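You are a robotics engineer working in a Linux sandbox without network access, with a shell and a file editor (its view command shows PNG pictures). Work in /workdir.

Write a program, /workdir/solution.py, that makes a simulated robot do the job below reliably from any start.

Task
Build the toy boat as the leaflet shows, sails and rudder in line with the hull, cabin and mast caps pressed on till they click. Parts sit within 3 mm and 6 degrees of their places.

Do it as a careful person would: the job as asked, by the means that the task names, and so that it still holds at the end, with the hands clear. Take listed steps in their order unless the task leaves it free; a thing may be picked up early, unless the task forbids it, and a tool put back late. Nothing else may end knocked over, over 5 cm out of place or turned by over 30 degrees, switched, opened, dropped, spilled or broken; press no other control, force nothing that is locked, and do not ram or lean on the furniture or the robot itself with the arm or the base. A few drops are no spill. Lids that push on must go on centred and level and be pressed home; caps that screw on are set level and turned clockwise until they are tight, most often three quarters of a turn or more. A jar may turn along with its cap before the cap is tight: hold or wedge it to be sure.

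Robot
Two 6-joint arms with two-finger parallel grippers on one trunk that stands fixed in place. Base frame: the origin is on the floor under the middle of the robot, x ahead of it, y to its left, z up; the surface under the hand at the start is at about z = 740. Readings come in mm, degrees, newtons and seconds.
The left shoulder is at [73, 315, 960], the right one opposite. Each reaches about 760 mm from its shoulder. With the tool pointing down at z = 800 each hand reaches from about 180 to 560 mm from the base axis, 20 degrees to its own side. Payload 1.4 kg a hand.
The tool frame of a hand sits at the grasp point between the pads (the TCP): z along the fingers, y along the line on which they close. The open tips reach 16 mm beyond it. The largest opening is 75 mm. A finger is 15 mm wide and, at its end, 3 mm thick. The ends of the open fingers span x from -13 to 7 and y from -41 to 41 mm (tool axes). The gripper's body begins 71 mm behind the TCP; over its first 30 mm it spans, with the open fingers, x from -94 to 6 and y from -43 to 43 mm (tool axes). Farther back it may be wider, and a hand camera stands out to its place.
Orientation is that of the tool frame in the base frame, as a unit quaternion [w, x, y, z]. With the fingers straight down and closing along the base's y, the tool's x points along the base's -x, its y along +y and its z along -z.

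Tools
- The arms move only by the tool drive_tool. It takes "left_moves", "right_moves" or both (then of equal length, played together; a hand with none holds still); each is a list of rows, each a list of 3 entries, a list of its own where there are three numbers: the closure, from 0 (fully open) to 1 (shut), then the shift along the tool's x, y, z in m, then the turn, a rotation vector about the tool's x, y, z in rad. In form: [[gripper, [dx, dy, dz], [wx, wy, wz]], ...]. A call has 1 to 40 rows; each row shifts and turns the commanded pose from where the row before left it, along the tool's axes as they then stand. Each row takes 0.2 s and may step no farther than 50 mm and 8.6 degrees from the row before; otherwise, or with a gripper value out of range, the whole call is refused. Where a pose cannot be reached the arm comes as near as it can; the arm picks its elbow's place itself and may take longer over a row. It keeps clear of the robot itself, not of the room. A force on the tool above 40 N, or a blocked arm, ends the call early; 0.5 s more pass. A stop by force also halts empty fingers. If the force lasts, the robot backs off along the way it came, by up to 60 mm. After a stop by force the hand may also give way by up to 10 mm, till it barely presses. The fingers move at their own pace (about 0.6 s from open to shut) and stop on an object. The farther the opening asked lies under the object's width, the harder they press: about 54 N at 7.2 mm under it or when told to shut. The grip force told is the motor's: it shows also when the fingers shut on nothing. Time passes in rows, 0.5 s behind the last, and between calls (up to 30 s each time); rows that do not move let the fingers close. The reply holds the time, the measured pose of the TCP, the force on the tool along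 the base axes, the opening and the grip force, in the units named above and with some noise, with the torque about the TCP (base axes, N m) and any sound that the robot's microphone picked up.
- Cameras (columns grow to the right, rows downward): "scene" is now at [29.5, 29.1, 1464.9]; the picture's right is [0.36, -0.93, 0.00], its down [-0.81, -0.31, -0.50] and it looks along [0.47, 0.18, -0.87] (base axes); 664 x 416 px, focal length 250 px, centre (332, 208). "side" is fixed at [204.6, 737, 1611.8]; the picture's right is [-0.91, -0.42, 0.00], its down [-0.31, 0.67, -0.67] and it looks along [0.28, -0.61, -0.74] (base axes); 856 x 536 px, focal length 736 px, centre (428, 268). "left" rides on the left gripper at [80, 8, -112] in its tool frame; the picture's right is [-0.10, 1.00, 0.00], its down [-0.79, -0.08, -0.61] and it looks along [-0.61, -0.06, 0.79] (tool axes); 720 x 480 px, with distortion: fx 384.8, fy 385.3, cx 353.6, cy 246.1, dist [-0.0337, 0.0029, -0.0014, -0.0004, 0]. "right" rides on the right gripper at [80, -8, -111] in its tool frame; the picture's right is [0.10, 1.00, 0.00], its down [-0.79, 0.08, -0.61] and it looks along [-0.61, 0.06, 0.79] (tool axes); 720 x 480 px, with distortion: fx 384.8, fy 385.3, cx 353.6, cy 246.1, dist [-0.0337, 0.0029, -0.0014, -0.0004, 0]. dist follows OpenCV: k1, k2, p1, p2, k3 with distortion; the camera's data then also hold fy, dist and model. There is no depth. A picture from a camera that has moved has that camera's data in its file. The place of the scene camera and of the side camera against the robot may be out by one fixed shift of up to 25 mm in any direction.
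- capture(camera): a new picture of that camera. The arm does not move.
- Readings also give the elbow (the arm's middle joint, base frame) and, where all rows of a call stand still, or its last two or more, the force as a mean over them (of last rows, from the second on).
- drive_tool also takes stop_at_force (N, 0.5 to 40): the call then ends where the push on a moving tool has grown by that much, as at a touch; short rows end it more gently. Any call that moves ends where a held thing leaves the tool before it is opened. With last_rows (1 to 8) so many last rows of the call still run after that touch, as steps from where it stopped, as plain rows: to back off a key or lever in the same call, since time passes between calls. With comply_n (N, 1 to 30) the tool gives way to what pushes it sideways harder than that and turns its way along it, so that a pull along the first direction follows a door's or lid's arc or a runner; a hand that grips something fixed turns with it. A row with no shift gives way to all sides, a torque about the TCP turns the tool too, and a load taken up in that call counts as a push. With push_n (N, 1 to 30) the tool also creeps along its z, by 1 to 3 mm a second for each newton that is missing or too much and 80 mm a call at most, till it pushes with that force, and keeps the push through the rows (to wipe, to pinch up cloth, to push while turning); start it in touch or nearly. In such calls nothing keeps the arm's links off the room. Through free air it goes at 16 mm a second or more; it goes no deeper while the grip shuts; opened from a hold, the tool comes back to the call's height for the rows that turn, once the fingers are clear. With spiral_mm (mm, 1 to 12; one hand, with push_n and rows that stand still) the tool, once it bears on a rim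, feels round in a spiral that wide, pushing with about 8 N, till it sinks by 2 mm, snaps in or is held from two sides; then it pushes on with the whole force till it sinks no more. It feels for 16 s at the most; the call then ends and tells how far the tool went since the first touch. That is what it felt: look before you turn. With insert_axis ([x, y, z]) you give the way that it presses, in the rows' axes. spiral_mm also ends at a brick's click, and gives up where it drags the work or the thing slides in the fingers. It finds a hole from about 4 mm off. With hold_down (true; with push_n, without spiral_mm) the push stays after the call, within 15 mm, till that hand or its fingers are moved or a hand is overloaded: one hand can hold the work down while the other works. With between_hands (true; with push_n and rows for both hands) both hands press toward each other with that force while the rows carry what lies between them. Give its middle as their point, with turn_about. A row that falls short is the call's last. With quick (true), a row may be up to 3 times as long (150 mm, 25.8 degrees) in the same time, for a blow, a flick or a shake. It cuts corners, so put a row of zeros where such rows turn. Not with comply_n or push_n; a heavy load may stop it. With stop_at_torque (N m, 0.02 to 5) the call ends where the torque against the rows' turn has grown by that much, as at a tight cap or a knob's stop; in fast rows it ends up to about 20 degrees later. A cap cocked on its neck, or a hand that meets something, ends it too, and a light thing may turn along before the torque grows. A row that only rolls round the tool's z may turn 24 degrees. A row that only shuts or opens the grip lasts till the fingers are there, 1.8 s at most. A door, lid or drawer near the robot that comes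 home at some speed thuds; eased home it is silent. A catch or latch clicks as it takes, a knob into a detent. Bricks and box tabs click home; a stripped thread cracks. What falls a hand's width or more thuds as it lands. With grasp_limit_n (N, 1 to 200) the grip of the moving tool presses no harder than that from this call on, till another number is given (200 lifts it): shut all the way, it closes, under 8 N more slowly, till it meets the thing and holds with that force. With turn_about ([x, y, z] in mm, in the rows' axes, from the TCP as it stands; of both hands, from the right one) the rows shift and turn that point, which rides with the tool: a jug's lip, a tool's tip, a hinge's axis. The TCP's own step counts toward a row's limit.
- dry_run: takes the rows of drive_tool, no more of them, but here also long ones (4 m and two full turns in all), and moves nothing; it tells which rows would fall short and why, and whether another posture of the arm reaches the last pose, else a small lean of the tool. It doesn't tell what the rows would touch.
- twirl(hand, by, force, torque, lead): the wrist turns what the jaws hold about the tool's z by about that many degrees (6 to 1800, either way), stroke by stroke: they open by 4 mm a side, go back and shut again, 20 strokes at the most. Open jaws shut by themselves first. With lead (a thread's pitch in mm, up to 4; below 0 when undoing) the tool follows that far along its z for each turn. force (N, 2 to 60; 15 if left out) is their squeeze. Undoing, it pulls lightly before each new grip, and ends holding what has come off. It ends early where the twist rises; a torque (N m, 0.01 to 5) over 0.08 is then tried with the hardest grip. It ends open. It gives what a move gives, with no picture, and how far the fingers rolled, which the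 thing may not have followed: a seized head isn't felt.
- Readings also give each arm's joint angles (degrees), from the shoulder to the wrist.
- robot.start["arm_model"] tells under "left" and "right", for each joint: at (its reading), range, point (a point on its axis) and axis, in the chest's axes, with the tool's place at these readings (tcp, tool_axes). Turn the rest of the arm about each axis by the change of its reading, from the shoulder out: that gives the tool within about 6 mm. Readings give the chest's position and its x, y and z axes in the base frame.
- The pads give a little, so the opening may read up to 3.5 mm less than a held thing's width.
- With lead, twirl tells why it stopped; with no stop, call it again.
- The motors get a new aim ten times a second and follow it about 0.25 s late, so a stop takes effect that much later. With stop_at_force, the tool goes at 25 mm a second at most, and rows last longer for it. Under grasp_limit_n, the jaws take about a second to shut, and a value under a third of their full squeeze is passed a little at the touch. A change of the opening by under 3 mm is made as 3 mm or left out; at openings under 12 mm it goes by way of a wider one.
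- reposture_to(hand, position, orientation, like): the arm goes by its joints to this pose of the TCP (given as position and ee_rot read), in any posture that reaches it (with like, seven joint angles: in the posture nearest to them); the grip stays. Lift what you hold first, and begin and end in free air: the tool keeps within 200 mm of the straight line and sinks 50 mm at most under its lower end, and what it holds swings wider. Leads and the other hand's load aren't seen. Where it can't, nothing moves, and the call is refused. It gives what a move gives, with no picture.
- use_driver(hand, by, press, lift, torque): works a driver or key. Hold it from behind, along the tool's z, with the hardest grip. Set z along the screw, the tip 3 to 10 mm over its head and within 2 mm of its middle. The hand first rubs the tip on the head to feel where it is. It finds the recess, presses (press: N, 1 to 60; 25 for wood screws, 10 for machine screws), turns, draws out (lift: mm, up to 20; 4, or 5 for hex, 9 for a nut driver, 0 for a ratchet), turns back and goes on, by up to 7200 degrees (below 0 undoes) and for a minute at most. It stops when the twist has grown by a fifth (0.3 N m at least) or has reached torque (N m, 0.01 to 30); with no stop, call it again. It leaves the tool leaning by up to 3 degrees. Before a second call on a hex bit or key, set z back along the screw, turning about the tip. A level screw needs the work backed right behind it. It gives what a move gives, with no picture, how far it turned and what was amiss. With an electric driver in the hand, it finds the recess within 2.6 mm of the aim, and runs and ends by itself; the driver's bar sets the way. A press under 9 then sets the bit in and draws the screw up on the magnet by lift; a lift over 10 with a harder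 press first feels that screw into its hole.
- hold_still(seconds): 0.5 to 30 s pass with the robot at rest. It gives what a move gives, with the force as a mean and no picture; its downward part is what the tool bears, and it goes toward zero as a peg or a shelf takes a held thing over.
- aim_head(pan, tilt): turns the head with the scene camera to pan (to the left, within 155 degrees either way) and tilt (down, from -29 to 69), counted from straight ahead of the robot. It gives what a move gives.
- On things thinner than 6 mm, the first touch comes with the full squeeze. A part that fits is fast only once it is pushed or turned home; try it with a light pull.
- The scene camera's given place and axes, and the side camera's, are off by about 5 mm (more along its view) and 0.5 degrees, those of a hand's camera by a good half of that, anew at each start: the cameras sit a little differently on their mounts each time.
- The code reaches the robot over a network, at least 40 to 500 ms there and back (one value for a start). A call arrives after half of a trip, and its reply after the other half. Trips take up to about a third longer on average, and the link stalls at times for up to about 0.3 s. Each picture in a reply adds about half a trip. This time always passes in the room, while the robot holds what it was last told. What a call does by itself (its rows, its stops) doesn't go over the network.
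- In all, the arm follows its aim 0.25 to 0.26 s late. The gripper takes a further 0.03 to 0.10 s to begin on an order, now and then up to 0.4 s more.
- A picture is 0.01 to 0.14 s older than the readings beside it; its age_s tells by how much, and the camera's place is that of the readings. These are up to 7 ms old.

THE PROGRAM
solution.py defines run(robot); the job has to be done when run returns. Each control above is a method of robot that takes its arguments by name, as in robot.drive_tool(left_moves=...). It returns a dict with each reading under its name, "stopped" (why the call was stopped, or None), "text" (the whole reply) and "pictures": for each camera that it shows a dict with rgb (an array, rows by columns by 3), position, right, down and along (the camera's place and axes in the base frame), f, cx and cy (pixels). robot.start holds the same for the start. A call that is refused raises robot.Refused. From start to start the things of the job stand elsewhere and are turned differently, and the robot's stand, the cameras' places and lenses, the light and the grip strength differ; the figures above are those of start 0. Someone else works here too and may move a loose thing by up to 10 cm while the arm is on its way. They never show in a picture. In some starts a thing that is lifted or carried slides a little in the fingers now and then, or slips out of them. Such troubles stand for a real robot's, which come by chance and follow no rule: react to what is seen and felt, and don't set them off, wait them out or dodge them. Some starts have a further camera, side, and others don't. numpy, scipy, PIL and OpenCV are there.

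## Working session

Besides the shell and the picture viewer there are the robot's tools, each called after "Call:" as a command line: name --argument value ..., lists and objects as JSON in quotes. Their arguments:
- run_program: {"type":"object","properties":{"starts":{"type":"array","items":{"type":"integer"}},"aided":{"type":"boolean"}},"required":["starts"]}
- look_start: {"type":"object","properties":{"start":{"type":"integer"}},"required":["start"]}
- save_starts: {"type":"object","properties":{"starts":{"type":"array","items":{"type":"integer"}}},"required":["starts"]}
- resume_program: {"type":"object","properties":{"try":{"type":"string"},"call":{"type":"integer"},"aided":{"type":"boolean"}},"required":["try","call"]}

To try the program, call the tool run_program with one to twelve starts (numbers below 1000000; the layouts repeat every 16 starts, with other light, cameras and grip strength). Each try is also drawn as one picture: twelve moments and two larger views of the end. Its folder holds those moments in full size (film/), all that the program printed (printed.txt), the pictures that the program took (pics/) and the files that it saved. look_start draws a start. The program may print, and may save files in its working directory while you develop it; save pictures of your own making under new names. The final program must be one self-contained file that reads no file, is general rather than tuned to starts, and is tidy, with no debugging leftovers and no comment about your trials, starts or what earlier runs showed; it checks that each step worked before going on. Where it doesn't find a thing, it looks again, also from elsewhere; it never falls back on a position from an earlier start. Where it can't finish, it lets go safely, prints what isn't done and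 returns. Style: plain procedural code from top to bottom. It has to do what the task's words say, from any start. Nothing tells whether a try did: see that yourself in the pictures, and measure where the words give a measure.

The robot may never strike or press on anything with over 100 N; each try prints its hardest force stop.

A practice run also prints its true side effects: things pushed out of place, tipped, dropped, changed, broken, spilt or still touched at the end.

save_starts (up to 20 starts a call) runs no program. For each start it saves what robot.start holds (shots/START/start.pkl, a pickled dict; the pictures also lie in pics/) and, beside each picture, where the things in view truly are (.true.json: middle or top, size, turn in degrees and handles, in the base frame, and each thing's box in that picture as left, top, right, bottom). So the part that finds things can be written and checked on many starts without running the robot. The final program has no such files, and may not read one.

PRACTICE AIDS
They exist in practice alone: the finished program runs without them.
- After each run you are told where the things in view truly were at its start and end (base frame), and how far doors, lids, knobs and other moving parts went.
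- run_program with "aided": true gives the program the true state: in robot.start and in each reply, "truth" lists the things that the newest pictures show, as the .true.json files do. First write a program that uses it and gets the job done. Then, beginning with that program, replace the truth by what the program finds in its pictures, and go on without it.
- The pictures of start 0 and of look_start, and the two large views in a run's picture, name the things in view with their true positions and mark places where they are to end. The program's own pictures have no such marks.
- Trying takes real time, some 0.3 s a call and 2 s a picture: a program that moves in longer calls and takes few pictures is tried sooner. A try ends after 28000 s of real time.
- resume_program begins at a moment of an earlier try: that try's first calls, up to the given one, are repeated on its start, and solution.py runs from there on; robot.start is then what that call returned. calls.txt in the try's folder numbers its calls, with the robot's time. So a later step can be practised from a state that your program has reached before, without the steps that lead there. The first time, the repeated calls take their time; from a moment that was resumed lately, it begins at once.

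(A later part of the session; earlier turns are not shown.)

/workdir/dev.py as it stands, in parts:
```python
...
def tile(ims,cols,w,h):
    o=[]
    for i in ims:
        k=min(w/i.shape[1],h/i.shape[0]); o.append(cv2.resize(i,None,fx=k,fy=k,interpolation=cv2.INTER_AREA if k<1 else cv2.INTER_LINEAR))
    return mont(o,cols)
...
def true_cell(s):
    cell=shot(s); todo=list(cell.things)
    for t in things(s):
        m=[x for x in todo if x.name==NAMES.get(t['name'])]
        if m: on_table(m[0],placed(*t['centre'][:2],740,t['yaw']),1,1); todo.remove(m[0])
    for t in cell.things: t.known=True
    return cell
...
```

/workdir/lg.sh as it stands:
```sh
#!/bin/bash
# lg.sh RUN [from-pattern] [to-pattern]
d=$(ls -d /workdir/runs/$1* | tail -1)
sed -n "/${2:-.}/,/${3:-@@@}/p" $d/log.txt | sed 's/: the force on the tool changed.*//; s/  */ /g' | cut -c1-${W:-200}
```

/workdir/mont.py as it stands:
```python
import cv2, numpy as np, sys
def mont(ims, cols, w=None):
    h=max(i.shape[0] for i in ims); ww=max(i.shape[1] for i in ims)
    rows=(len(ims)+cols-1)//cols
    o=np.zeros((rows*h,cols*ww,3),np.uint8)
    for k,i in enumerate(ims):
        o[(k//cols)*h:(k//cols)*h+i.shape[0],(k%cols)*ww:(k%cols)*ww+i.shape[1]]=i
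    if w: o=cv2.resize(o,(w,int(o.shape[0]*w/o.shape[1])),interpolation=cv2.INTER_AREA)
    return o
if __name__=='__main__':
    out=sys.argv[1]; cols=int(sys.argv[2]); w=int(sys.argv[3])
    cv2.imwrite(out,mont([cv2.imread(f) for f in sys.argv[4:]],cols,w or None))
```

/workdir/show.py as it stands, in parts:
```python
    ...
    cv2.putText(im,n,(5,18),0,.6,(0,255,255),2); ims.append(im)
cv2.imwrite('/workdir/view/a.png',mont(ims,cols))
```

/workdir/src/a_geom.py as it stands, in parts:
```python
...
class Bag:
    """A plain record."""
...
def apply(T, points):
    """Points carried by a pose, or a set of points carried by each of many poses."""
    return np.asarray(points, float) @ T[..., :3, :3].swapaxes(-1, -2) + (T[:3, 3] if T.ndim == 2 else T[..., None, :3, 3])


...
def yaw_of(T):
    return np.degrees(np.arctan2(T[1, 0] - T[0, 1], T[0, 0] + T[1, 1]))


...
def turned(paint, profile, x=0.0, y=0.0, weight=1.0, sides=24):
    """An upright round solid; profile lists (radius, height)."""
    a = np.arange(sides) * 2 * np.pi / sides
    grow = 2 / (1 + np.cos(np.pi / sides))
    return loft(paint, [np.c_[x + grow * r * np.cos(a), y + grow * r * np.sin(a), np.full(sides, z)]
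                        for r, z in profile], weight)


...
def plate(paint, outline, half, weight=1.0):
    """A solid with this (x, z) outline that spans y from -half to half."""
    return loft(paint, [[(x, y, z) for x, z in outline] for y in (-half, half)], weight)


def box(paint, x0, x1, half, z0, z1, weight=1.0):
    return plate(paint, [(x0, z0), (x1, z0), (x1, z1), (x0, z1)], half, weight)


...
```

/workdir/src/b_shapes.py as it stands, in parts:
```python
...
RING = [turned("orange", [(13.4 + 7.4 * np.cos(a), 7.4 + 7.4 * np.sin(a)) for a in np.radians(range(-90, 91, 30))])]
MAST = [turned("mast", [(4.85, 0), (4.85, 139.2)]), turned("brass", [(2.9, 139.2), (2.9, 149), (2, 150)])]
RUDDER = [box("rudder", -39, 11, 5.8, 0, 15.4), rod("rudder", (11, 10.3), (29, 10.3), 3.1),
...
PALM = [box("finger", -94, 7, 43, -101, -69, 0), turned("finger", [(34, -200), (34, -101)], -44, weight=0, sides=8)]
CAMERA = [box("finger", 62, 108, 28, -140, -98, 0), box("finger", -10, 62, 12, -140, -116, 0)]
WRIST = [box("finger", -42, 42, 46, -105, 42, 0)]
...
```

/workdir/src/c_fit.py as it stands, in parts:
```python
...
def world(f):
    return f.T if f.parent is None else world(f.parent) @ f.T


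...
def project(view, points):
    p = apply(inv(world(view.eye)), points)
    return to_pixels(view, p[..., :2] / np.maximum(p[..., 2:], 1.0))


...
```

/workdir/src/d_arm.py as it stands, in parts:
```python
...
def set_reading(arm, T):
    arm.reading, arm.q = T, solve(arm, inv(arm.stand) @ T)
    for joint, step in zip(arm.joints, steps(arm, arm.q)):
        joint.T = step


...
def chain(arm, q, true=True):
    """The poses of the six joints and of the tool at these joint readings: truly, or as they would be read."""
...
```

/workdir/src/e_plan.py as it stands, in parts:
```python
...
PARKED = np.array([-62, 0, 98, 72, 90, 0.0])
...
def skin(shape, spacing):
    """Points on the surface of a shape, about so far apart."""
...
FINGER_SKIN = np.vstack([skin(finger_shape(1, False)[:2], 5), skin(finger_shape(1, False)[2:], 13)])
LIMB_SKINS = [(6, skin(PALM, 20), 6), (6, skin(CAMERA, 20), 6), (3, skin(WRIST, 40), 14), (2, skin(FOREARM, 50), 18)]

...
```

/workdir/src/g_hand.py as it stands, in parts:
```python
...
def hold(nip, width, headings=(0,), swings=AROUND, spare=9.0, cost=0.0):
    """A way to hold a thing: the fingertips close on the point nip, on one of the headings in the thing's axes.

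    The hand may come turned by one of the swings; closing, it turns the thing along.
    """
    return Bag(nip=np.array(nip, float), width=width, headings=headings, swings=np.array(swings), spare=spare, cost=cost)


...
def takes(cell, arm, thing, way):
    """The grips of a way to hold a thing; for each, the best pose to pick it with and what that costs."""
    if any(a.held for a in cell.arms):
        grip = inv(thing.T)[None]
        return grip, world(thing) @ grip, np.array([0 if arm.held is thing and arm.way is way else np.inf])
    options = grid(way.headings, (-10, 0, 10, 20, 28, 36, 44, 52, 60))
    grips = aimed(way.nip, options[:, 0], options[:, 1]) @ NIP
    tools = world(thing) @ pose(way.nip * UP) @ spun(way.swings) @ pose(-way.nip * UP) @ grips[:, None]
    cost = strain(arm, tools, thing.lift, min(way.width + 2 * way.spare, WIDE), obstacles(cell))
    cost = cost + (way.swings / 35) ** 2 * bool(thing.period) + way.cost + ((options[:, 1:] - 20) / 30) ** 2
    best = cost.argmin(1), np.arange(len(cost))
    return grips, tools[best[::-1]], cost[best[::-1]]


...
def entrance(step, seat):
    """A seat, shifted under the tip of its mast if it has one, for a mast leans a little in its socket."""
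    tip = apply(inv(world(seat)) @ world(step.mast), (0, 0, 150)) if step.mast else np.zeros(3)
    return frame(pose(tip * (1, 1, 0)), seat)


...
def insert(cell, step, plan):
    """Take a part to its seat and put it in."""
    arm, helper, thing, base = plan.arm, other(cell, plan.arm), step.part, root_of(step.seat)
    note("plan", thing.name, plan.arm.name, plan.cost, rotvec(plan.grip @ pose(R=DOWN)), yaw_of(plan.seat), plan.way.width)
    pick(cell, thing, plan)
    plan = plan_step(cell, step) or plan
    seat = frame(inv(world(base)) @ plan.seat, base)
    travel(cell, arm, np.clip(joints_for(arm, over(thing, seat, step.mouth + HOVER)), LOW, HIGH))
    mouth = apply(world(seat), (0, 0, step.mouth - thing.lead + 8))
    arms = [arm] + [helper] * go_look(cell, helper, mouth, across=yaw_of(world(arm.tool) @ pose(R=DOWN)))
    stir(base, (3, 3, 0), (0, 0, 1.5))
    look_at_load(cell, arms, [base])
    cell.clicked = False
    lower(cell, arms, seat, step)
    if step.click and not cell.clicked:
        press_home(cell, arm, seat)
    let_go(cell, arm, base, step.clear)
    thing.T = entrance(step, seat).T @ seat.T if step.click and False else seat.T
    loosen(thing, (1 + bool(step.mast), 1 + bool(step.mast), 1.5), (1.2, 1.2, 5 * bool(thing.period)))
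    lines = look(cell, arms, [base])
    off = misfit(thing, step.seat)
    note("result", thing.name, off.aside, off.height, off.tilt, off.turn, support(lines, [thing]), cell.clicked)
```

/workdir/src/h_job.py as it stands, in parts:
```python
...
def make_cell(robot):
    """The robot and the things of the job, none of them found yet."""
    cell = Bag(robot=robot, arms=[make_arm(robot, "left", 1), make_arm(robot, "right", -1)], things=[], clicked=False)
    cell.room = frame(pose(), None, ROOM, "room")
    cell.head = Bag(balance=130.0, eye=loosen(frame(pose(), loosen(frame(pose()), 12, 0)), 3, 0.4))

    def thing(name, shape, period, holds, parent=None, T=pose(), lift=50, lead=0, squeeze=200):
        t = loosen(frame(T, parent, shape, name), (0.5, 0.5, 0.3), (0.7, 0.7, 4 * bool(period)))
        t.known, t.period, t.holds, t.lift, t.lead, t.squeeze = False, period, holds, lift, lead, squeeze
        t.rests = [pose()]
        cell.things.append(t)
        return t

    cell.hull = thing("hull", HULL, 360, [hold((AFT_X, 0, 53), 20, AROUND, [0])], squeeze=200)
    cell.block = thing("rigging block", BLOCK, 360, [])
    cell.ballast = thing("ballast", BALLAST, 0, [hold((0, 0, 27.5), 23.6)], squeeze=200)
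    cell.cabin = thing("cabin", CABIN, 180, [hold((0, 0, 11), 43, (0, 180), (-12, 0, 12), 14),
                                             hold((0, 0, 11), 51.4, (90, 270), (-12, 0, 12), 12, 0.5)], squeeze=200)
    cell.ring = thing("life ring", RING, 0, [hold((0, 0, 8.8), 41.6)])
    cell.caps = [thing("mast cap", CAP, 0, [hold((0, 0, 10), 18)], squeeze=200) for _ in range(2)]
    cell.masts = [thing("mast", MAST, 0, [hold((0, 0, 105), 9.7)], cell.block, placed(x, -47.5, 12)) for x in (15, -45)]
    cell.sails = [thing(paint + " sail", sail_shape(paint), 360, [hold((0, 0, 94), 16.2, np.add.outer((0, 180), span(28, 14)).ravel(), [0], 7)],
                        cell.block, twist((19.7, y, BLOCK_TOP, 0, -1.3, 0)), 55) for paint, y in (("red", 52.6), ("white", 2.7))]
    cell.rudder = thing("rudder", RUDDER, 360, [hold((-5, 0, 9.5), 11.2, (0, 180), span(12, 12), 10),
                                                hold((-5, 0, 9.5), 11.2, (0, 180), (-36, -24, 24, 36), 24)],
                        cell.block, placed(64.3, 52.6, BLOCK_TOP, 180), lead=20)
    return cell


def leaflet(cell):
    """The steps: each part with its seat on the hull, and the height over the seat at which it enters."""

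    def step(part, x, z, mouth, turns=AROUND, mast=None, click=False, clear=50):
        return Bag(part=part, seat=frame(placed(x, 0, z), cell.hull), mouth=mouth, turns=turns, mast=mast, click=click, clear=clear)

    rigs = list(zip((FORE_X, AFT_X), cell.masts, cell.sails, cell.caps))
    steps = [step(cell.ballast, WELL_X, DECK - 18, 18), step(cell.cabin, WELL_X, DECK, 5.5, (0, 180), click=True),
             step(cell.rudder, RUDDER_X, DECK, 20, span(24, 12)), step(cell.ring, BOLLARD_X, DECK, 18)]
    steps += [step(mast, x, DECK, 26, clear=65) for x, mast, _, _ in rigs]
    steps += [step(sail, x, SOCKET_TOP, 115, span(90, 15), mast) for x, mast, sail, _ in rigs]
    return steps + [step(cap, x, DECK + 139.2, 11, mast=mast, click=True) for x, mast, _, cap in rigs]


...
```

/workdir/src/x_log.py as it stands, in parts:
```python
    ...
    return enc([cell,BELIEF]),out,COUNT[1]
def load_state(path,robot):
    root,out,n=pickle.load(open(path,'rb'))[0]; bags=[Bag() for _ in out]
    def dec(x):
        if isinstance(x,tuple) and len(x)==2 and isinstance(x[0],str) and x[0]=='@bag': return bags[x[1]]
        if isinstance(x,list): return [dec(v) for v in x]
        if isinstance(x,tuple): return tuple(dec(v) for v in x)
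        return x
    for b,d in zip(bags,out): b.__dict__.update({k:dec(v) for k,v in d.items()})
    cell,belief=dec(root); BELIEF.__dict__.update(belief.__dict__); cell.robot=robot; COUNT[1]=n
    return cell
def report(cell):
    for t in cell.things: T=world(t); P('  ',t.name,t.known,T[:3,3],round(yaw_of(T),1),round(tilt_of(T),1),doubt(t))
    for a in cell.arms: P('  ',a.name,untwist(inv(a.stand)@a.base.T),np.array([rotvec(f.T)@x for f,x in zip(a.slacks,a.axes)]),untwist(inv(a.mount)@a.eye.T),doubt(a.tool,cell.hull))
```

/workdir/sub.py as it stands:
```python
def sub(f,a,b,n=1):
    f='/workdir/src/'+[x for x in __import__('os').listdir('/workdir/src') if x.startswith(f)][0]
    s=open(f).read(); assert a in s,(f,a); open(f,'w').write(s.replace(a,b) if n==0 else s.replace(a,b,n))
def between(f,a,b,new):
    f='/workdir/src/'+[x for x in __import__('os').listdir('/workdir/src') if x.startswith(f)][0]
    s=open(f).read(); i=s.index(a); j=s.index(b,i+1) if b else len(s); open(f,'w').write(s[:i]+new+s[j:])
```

Call:
resume_program --try "runs/015_start13" --call 253 --aided true

```text
start 13: the program ran to its end; ended at 669 s after 172 calls; force stops 0; side effects: none; picture: runs/016_start13/film.png
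truly, at the start (base frame, mm): boat hull middle [475.0, 119.0, 773.0], turned 168.0 degrees; ballast weight middle [626.0, 240.0, 756.0], turned 0.0 degrees; life ring middle [599.0, -144.0, 747.0], turned -84.0 degrees; rudder middle [500.0, 359.0, 769.0], turned 101.0 degrees; mast middle [379.0, 455.0, 827.0], turned -79.0 degrees; white sail middle [433.0, 443.0, 831.0], turned -79.0 degrees; mast middle [391.0, 396.0, 827.0], turned -79.0 degrees; red sail middle [482.0, 453.0, 831.0], turned -79.0 degrees; boat cabin middle [499.0, -115.0, 751.0], turned 64.0 degrees; mast cap middle [443.0, -8.0, 750.0], turned 156.0 degrees; mast cap middle [591.0, -42.0, 750.0], turned -24.0 degrees; rigging block middle [435.0, 420.0, 777.0], turned -79.0 degrees
truly, at the end (base frame, mm): boat hull middle [308.0, 37.0, 773.0], turned -105.0 degrees; ballast weight middle [303.0, 16.0, 779.0], turned -105.0 degrees; life ring middle [329.0, 116.0, 788.0], turned -23.0 degrees; rudder middle [345.0, 176.0, 771.0], turned -105.0 degrees; mast middle [317.0, 72.0, 855.0], turned -147.0 degrees; white sail middle [328.0, 113.0, 858.0], turned -106.0 degrees; mast middle [289.0, -34.0, 855.0], turned -165.0 degrees; red sail middle [301.0, 6.0, 858.0], turned -107.0 degrees; boat cabin middle [302.0, 17.0, 791.0], turned 74.0 degrees; mast cap middle [316.0, 75.0, 930.0], turned -160.0 degrees; mast cap middle [289.0, -31.0, 930.0], turned 16.0 degrees; rigging block middle [435.0, 420.0, 777.0], turned -79.0 degrees
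```

```bash
cd /workdir && ./lg.sh 016 | grep -v 'look v' | grep -v 'says stopped in row [0-9]* (.* hand)$' | head -100 | sed 's/np.float64//g'
```

```text
[253 340] plan red sail left 1.3 [ 6.8 -27.4 27.4] -105.0 16.2
[260 350] at grip red sail [ 0.7 0.3 2.1 -0. 0. 0. ]
[261 351] gripped 14.4 16.2
[263 355] in hand [-2.9 -0.2 -1.3] 25.5
[267 371] in hand [-0.4 0.2 -4.1] 27.8
[267 371] off [-7.3 -5.1] 29.9 1.9 1.2 False [0.6 0.3 0.4]
[271 378] off [-1.6 0.3] 1.6 1.0 1.0 False [0.6 0.3 0.4]
[275 385] off [ 1.3 -0.9] 2.1 0.1 0.3 False [0.6 0.3 0.4]
[279 392] off [ 0.4 -0.2] 2.7 0.1 -0.1 False [0.6 0.3 0.4]
[283 399] off [-0.3 0.5] -3.8 0.2 -0.1 False [0.6 0.3 0.5]
[287 409] off [-1.7 0.5] -49.9 0.4 0.2 False [0.5 0.3 0.4]
[291 417] off [-1.9 -0.9] -92.9 0.2 -0.0 False [0.7 0.5 0.5]
[295 427] off [-0.8 0. ] -114.5 0.2 0.0 True [0.5 0.3 0.5]
[299 432] result red sail [0.1 0.3] 0.6 2.4 -0.1 ((268.0), (0.950354609929078)) False
[299 432] == state sail
[299 433] plan white sail left 1.2 [ 6.8 -27.4 27.4] -105.4 16.2
[307 444] at grip white sail [ 0.4 -0.7 0.1 -0.1 -0.2 0. ]
[308 445] gripped 14.6 16.2
[310 452] in hand [-1. -0.2 1.1] 25.6
[314 468] in hand [ 1.2 0.2 -2.2] 26.8
[314 468] off [-2.8 0.7] 29.3 0.9 1.2 False [0.5 0.3 0.4]
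[318 476] off [-0.2 4.7] 9.3 0.9 0.4 True [0.6 0.3 0.4]
[322 484] off [-2.1 -1.2] 2.2 0.8 0.3 False [0.8 0.3 0.5]
[326 491] off [-0.4 -0.6] 1.8 0.1 0.1 False [0.8 0.3 0.4]
[330 500] off [-0.2 -0.3] -5.8 0.2 0.0 False [0.8 0.3 0.4]
[334 511] off [0.3 0.8] -48.6 0.2 -0.0 False [0.8 0.3 0.4]
[338 524] off [1.1 0.9] -91.9 0.3 -0.1 False [0.7 0.4 0.6]
[342 536] off [ 0.8 -0.6] -115.0 0.4 0.2 True [0.6 0.3 0.5]
[346 543] result white sail [-0.2 -0.4] 0.0 2.0 1.7 ((227.0), (0.9190283400809717)) False
[346 543] == state sail
[346 543] plan mast cap right 1.2 [ 0. -36. 0.] 74.9 18
[354 555] at grip mast cap [-0.2 -0.1 -0.5 -0.2 -0.1 0. ]
[355 556] gripped 16.7 18
[357 559] in hand [-0.6 0.1 0.6] 33.7
[361 572] in hand [ 0.2 -0.1 -1.1] 35.4
[361 572] off [-1.4 -4.1] 25.8 1.8 0.0 False [0.8 0.4 0.4]
[365 579] off [-4.7 2.4] 5.3 0.4 0.0 False [1. 0.5 0.3]
[369 585] off [-2.2 -0.4] 2.4 0.2 0.0 False [0.9 0.4 0.3]
[373 591] off [-0. 1.] 3.8 0.2 0.0 False [0.7 0.4 0.3]
[377 599] off [-0.7 0.1] -5.7 0.3 0.0 False [0.7 0.4 0.3]
[378 605] pressed 10 0.5 [-1.4 -1.7 12.2]
[379 610] says heard: snap
[379 610] pressed 17 -1.9 [-1.6 -3.9 17.5]
[384 618] result mast cap [-4.6 0.2] 1.3 0.3 0.0 ((89.0), (0.956989247311828)) True
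[384 618] == state cap
[384 619] plan mast cap left 0.9 [ 0. -20. 0.] -45.1 18
[391 629] at grip mast cap [-1.4 1.3 -1.8 0.2 -0. 0.3]
[392 630] gripped 16.6 18
[394 633] in hand [-0.9 -0.1 2.5] 19.6
[398 646] in hand [ 0.2 -0. 0.5] 18.0
[398 646] off [-0.7 -2.6] 28.3 1.7 0.0 False [0.5 0.4 0.4]
[402 653] off [-0.5 -0.6] 4.8 0.5 0.0 False [0.6 0.7 0.4]
[406 660] off [ 1.5 -0.9] 0.8 0.2 0.0 True [0.6 0.9 0.4]
[410 667] off [-0.6 -2.9] 3.4 0.3 0.0 False [0.5 0.5 0.3]
[414 673] off [ 0.4 -0.6] 3.1 0.5 0.0 False [0.5 0.4 0.3]
[418 682] off [-0.1 -0.1] -4.7 0.2 0.0 False [0.7 1.1 0.3]
[419 688] pressed 10 0.8 [-0.4 0.2 11.1]
[420 692] says heard: snap
[420 692] pressed 17 -1.2 [ 0. -0.4 17. ]
[425 699] result mast cap [-4.1 -1.8] 1.5 0.6 0.0 ((81.0), (0.9642857142857143)) True
[425 699] == state cap
[425 699] hull True [312.9 39.1 740. ] -105.0 0.1 [1.7 1.7 0.2 0.1 0.1 0.3]
[425 699] rigging block True [438.5 424.3 740. ] -78.4 0.1 [1.9 2.5 0.2 0.1 0.1 0.4]
[425 699] ballast True [308. 19.2 761.9] -105.0 0.2 [1.8 1.7 0.3 0.9 1. 0.3]
[425 699] cabin True [307.5 19.8 780.3] 74.6 0.4 [1.7 1.7 0.2 0.1 0.1 0.3]
[425 699] life ring True [334.1 118.3 780. ] 75.0 0.9 [1.7 1.7 0.2 0.5 0.5 0.3]
[425 699] mast cap True [294.8 -28.4 920.7] 75.0 1.5 [1.7 1.8 0.3 0.4 0.6 0.3]
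[425 699] mast cap True [321.7 77.4 920.6] -45.0 0.6 [1.7 1.7 0.3 0.9 1. 0.3]
[425 699] mast True [293.4 -33.1 780.3] -75.0 1.9 [1.8 1.7 0.3 0.2 0.3 0.3]
[425 699] mast True [321.9 72.9 780.2] -60.0 2.1 [1.7 1.7 0.3 0.4 0.3 0.3]
[425 699] red sail True [293.9 -33.3 806.7] -105.3 2.4 [1.7 1.8 0.3 0.1 0.1 0.3]
[425 699] white sail True [322. 73.1 806.5] -103.0 2.4 [1.7 1.7 0.2 0.1 0.1 0.3]
[425 699] rudder True [348.6 170.8 780.3] -105.0 0.6 [1.7 1.7 0.2 0.2 0.2 0.3]
[425 699] left [ 9.1 -0.7 -0.6 0.1 -0.7 0.1] [-0.3 0.8 -0.1 1.6 0.2 -2.8] [ 1.2 0.1 -5.4 0.1 -0.1 -0.1] [0.3 0.3 0.4 0.1 0.1 0.1]
[425 699] right [-21. -3.5 2. 0.1 -0.3 -0.2] [-0.4 0.7 -0.8 -5.3 -1.9 1.7] [-0.9 2.6 -1.1 0.1 -0. 0. ] [0.3 0.3 0.5 0.1 0.1 0.2]
```

View /workdir/runs/016_start13/film.png

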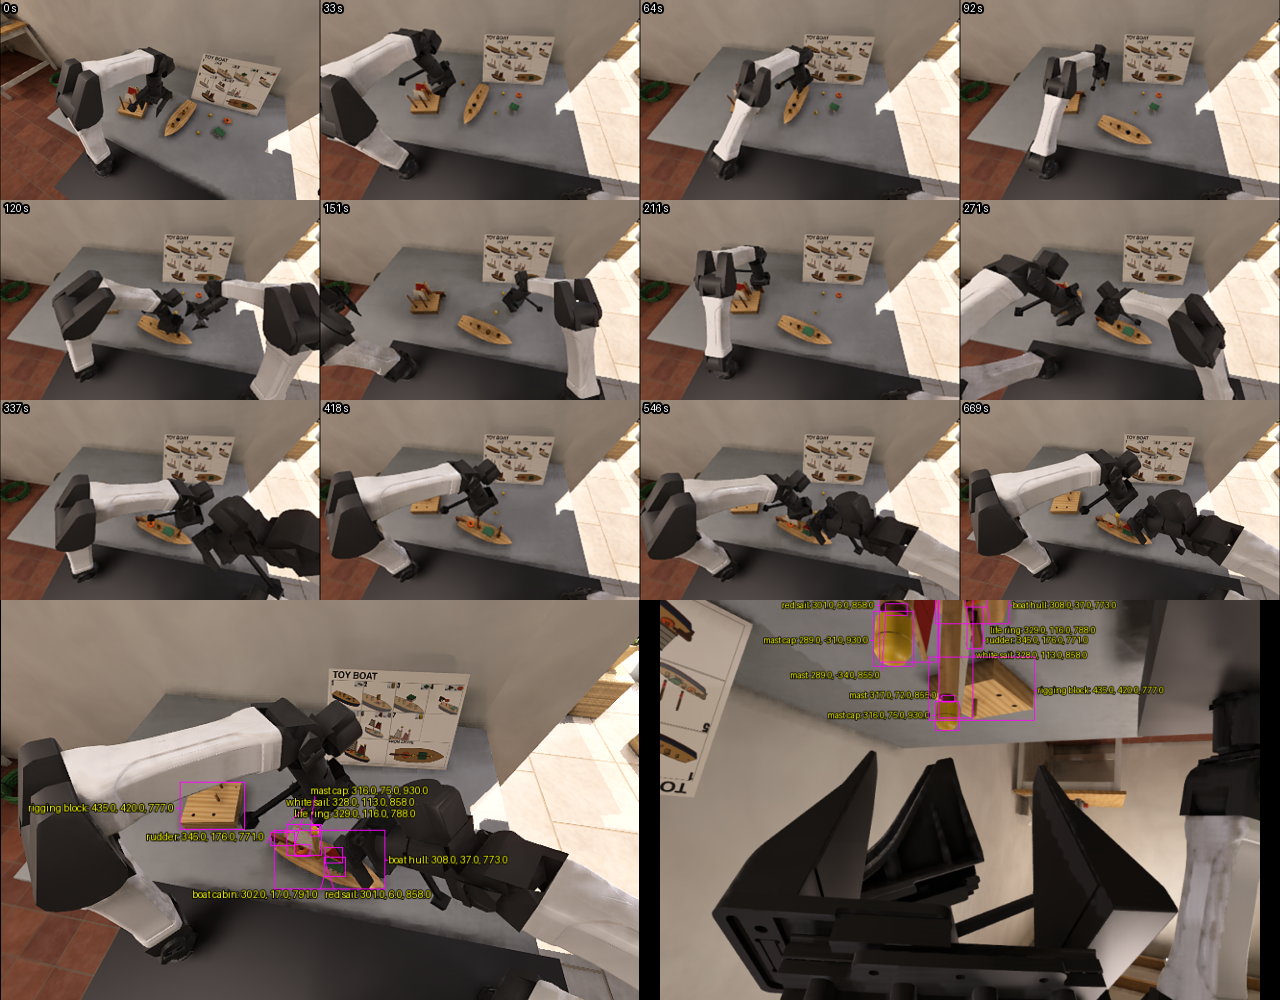

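```bash
cd /workdir && python - <<'E'
from sub import *
sub('b_','(4.85, 139.2)]), turned("brass", [(2.9, 139.2)','(4.85, 140.4)]), turned("brass", [(2.9, 140.4)')
sub('h_','DECK + 139.2, 11,','DECK + 140.4, 9.6,')
sub('g_','thing.T = entrance(step, seat).T @ seat.T if step.click and False else seat.T','thing.T = seat.T @ entrance(step, seat).T if step.click else seat.T')
E
(python t_plan.py 0 1 2 3 4 5 6 7 > /tmp/a.txt &  python t_plan.py 8 9 10 11 12 13 14 15 > /tmp/b.txt; wait); cat /tmp/a.txt /tmp/b.txt | sed 's/  */ /g'; python - <<'E'
from dev import *
for s in range(16):
    c=true_cell(s); print(s,'block',c.block.T[:2,3],round(yaw_of(c.block.T)),'hull',c.hull.T[:2,3],round(yaw_of(c.hull.T)),'cab',c.cabin.T[:2,3],round(yaw_of(c.cabin.T)),'caps',[x.T[:2,3] for x in c.caps].__repr__().replace('array',''))
E
```

```text
0 25s [310. 60.] -105 c6.6 | hull L10/0.8 | way2 z55 | ball R10/1.5 | cabi R10/1.1 | rudd L0/3.9t0 | ring L36/4.5 | mast L28/0.6 | mast L28/0.6 | sail L28/1.3t0 | sail L28/1.2t0 | cap L28/0.9 | cap L44/1.6
1 24s [310. 60.] -90 c4.8 | hull L20/0.6 | way2 z50 | ball R44/3.9 | cabi NONE | rudd L0/3.2t0 | ring R10/2.4 | mast L28/0.6 | mast L28/0.6 | sail L36/1.5t0 | sail L28/1.2t0 | cap R28/0.9 | cap R36/1.1
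2 40s [350. 80.] -60 c6.6 | hull R44/1.7 | way4 z93 | ball L10/1.5 | cabi R20/1.2 | rudd L28/4.6t-12 | ring R0/2.3 | mast L28/0.6 | mast L28/0.6 | sail L44/10.9t-75 | sail L28/10.6t-75 | cap R28/0.9 | cap R28/0.9
3 23s [310. 40.] -105 c5.8 | hull L20/0.6 | way2 z50 | ball R10/1.6 | cabi L36/1.8 | rudd L28/3.6t0 | ring L10/2.0 | mast L28/0.6 | mast L28/0.6 | sail L28/7.3t-60 | sail L28/3.4t-30 | cap R20/0.8 | cap R28/1.0
4 24s [330. 80.] -75 c32.5 | hull L28/1.0 | way2 z57 | ball R10/1.5 | cabi R20/1.1 | rudd NONE | ring R20/2.6 | mast L28/0.6 | mast L28/0.6 | sail L36/1.3t-0 | sail L28/1.1t-0 | cap R20/0.8 | cap R28/0.9
5 24s [310. 0.] -75 c5.9 | hull R20/0.7 | way3 z88 | ball R10/1.5 | cabi R10/1.0 | rudd L0/4.3t-24 | ring R28/3.5 | mast L28/0.6 | mast L28/0.6 | sail L28/1.8t-0 | sail L28/1.5t-0 | cap R28/0.9 | cap NONE
6 30s [310. 40.] -75 c8.6 | away ballast R20/2.8 | hull R10/2.5 | way2 z50 | ball R10/1.5 | cabi R20/1.1 | rudd L28/4.0t-0 | ring R10/2.1 | mast L20/0.6 | mast L20/0.6 | sail L28/1.9t-0 | sail L20/1.5t-0 | cap R28/0.9 | cap R28/0.9
7 22s [310. 40.] -90 c4.1 | hull R20/0.6 | way2 z53 | ball L20/1.8 | cabi R36/1.8 | rudd L0/3.4t-12 | ring R28/3.4 | mast L28/0.6 | mast L28/0.6 | sail L20/3.2t0 | sail L20/1.8t0 | cap R28/0.9 | cap R36/1.3
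8 48s [310. 20.] -105 c33.5 | hull R52/3.3 | way3 z160 | ball L20/1.8 | cabi R10/1.0 | rudd NONE | ring L0/1.9 | mast L28/0.6 | mast L28/0.6 | sail L28/1.2t0 | sail L28/1.1t0 | cap R20/0.8 | cap L20/0.9
9 32s [310. 0.] -75 c9.0 | away mast cap R20/2.4 | hull R28/0.8 | way3 z90 | ball L10/1.5 | cabi R20/1.0 | rudd L28/4.2t-0 | ring R0/2.4 | mast L20/0.7 | mast L20/0.6 | sail L28/1.6t-0 | sail L20/1.5t-0 | cap NONE | cap R20/0.9
10 27s [310. 60.] -75 c5.8 | hull L20/0.6 | way3 z83 | ball L20/2.0 | cabi NONE | rudd L0/4.3t-12 | ring L28/4.1 | mast L28/0.6 | mast L28/0.6 | sail L28/1.4t-0 | sail L28/1.2t-0 | cap L28/0.9 | cap R28/0.9
11 25s [310. 40.] -90 c6.2 | hull L20/0.7 | way2 z50 | ball L10/1.5 | cabi R28/1.8 | rudd L36/6.4t0 | ring L20/2.6 | mast L28/0.6 | mast L28/0.6 | sail L44/1.9t0 | sail L28/1.3t0 | cap L28/0.9 | cap L28/0.9
12 39s [310. 0.] -75 c8.5 | hull L36/1.5 | way4 z85 | ball R10/1.5 | cabi R28/1.4 | rudd L28/3.9t-0 | ring L0/1.8 | mast L28/0.6 | mast L28/0.6 | sail NONE | sail L20/1.9t-0 | cap R20/0.8 | cap L28/0.9
13 27s [310. 40.] -105 c4.7 | hull L20/0.9 | way2 z57 | ball L28/2.3 | cabi R20/1.1 | rudd L0/2.8t0 | ring R20/2.9 | mast L20/0.6 | mast L20/0.6 | sail L28/1.3t0 | sail L28/1.2t0 | cap R20/0.8 | cap R28/1.1
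14 17s [330. 0.] -120 c5.1 | hull L28/1.0 | way2 z50 | ball R10/1.5 | cabi R20/1.4 | rudd L0/2.8t0 | ring R44/5.5 | mast L20/0.7 | mast L20/0.6 | sail L36/1.6t0 | sail L36/1.6t0 | cap R20/0.8 | cap R28/0.9
15 6s [310. 60.] -90 c5.3 | hull R36/1.2 | way2 z50 | ball R28/2.3 | cabi R20/1.2 | rudd L0/3.3t0 | ring R10/2.2 | mast L28/0.6 | mast L28/0.6 | sail L36/1.5t0 | sail L28/1.2t0 | cap R28/0.9 | cap R28/0.9
0 block [485. 413.] -61 hull [385. 117.] 167 cab [ 354. -118.] 179 caps [([583., 170.]), ([636.,   3.])]
1 block [493. 336.] -91 hull [453. 102.] -12 cab [640. -33.] -69 caps [([540., -27.]), ([ 654., -364.])]
2 block [540. 297.] -122 hull [530.  24.] 146 cab [ 506. -249.] 126 caps [([ 566., -255.]), ([ 516., -131.])]
3 block [439. 500.] -124 hull [440. 220.] 38 cab [589.   9.] 115 caps [([ 421., -201.]), ([ 609., -132.])]
4 block [536. 182.] -74 hull [579. -14.] 7 cab [ 552. -189.] 0 caps [([ 445., -159.]), ([ 537., -360.])]
5 block [445. 256.] -120 hull [500. -79.] -104 cab [ 398. -352.] -164 caps [([ 580., -366.]), ([664.,   2.])]
6 block [417. 302.] -124 hull [539. -35.] 70 cab [ 554. -362.] -59 caps [([ 547., -230.]), ([ 587., -248.])]
7 block [451. 311.] -123 hull [ 387. -274.] -144 cab [ 682. -317.] -3 caps [([468.,  -9.]), ([647., -80.])]
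8 block [507. 360.] -50 hull [609.  38.] 100 cab [ 401. -224.] 29 caps [([ 544., -323.]), ([435.,  64.])]
9 block [399. 276.] -123 hull [532. -50.] -91 cab [ 501. -297.] -170 caps [([670.,  18.]), ([315.,  50.])]
10 block [464. 501.] -61 hull [410. 215.] 28 cab [647. -60.] -38 caps [([428.,  42.]), ([446., -28.])]
11 block [472. 563.] -57 hull [333. 219.] -98 cab [587. -86.] 81 caps [([501., 161.]), ([430., -38.])]
12 block [451. 406.] -108 hull [554.  78.] 92 cab [ 614. -275.] 131 caps [([ 449., -169.]), ([467.,  10.])]
13 block [435. 420.] -79 hull [475. 119.] 168 cab [ 499. -115.] 64 caps [([443.,  -8.]), ([591., -42.])]
14 block [418. 311.] -109 hull [531.  83.] -177 cab [ 569. -193.] 97 caps [([ 565., -284.]), ([ 507., -414.])]
15 block [503. 307.] -96 hull [545.  20.] 159 cab [ 262. -200.] 99 caps [([ 609., -286.]), ([ 415., -105.])]
```

```bash
cd /workdir && cat >> dev.py <<'E'
def state(path):
    g={}; src=open('/workdir/src/x_log.py').read(); exec(src[src.index('def load_state'):src.index('def report')].replace('COUNT[1]=n',''),globals()); return load_state(path,None)
def handview(cell,arm,im):
    return Bag(rgb=np.zeros((480,720,3)),fx=384.8,fy=385.3,cx=353.6,cy=246.1,dist=np.array([-0.0337,0.0029,-0.0014,-0.0004,0]),eye=arm.eye)
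def wire(im,v,body,col=(0,255,255),shape=None):
    for s in shape or body.shape:
        px=project(v,apply(world(body),s.v)); px=np.array([1439,959])-((px+.5)*2-.5)
        for a,b in s.edges[:,:2]: cv2.line(im,tuple(px[a].astype(int)),tuple(px[b].astype(int)),col,1,cv2.LINE_AA)
E
python - <<'E'
from dev import *
import subprocess,re
out=[]
log=open('runs/015_start13/log.txt').read()
for st,tag in (('0072_ballast','ballast'),('0108_cabin','cabin'),('0138_rudder','rudder'),('0172_ring','ring')):
    c=state(f'runs/015_start13/state_{st}.pkl'); v=re.findall(r'look (v\d+)',log[:log.index('== state '+tag)])[-1]
    w=0 if tag in('ballast','rudder') else 1
    im=cv2.imread(f'runs/015_start13/{v}_1.jpg'); im=(255*(im/255)**.55).astype(np.uint8); h=c.arms[1-w]
    wire(im,handview(c,h,im),c.arms[w].limbs[0]); out.append(im[:640,300:1200])
cv2.imwrite('view/a.png',tile(out,2,780,560))
E
```

```text
(no output)
```

View /workdir/view/a.png

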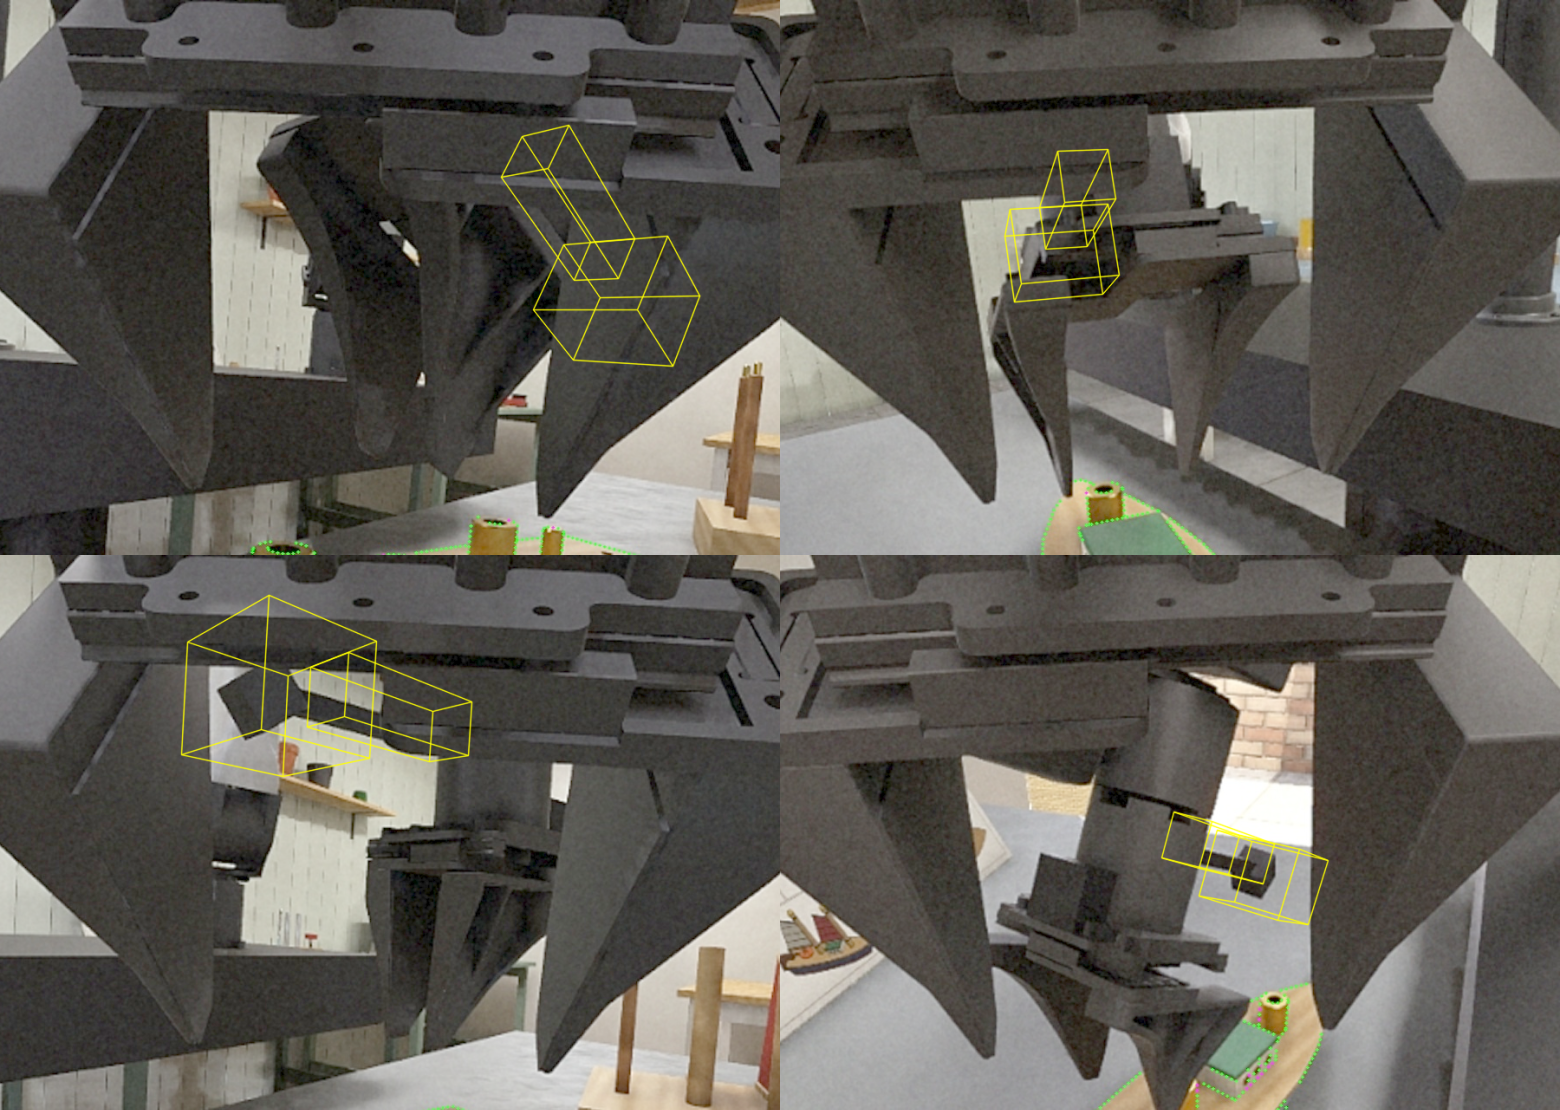

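```bash
cd /workdir && python - <<'E'
from sub import *
between('b_','CAMERA = [','WRIST','''CAMERA = [plate("finger", [(90.3, -103.6), (69.7, -119.4), (84.3, -138.4), (104.9, -122.6)], 22, 0),
          box("finger", -10, 75, 13, -133, -118, 0)]
''')
sub('e_','(6, skin(CAMERA, 20), 6)','(6, skin(CAMERA, 14), 5)')
sub('g_','(-10, 0, 10, 20, 28, 36, 44, 52, 60)','(-10, 0, 10, 20, 28, 36, 42, 47, 52, 60)')
sub('h_','[hold((0, 0, 10), 18)]','[hold((0, 0, 11), 18)]')
E
python - <<'E'
from dev import *
for s in (4,8,11):
    cell=true_cell(s); t=cell.rudder
    for a in cell.arms: set_reading(a,chain(a,PARKED,False)[-1])
    for x in (-5,-16,-28):
        for spare,sw in ((8,(-12,0,12)),(13,(-24,24)),(18,(-38,38))):
            for arm in cell.arms:
                w=hold((x,0,10.5),11.2,(0,180),sw,spare); g,tools,c=takes(cell,arm,t,w)
                ok=[(i//10*180,(-10, 0, 10, 20, 28, 36, 42, 47, 52, 60)[i%10],round(c[i],1)) for i in range(len(c)) if np.isfinite(c[i])]
                if ok: print(s,x,sw,arm.name,[(a,b,float(c)) for a,b,c in ok])
E
python t_plan.py 5 9 12 2| sed 's/  */ /g'
```

```text
11 -5 (-24, 24) left [(0, 42, 5.4), (0, 47, 4.8), (0, 52, 5.3), (0, 60, 8.5)]
11 -5 (-38, 38) left [(0, 28, 5.4), (0, 36, 4.8), (0, 42, 5.6), (0, 47, 7.3)]
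5 10s [310. 0.] -75 c5.9 | hull R20/0.7 | way3 z88 | ball R10/1.5 | cabi R10/1.0 | rudd L0/3.9t-24 | ring R28/3.5 | mast L28/0.6 | mast L28/0.6 | sail L28/1.7t-0 | sail L28/1.3t-0 | cap R28/0.8 | cap L47/1.9
9 11s [310. 0.] -75 c9.0 | away mast cap R20/2.4 | hull R28/0.8 | way3 z88 | ball L10/1.5 | cabi R20/1.0 | rudd L0/3.9t-24 | ring R0/2.4 | mast L28/0.7 | mast L20/0.6 | sail L28/1.6t-0 | sail L28/1.3t-0 | cap L47/1.9 | cap R20/0.8
12 13s [310. 0.] -75 c8.5 | hull L36/1.5 | way4 z85 | ball R10/1.5 | cabi R28/1.4 | rudd L28/3.9t-0 | ring L0/1.8 | mast L28/0.6 | mast L28/0.6 | sail L36/14.7t-90 | sail L20/1.9t-0 | cap R20/0.8 | cap L28/0.8
2 10s [350. 80.] -60 c6.6 | hull R42/1.6 | way4 z84 | ball L10/1.5 | cabi R20/1.2 | rudd L0/4.2t-24 | ring R0/2.3 | mast L28/0.6 | mast L28/0.6 | sail L42/10.9t-75 | sail L28/10.4t-75 | cap R28/0.8 | cap R28/0.9
```

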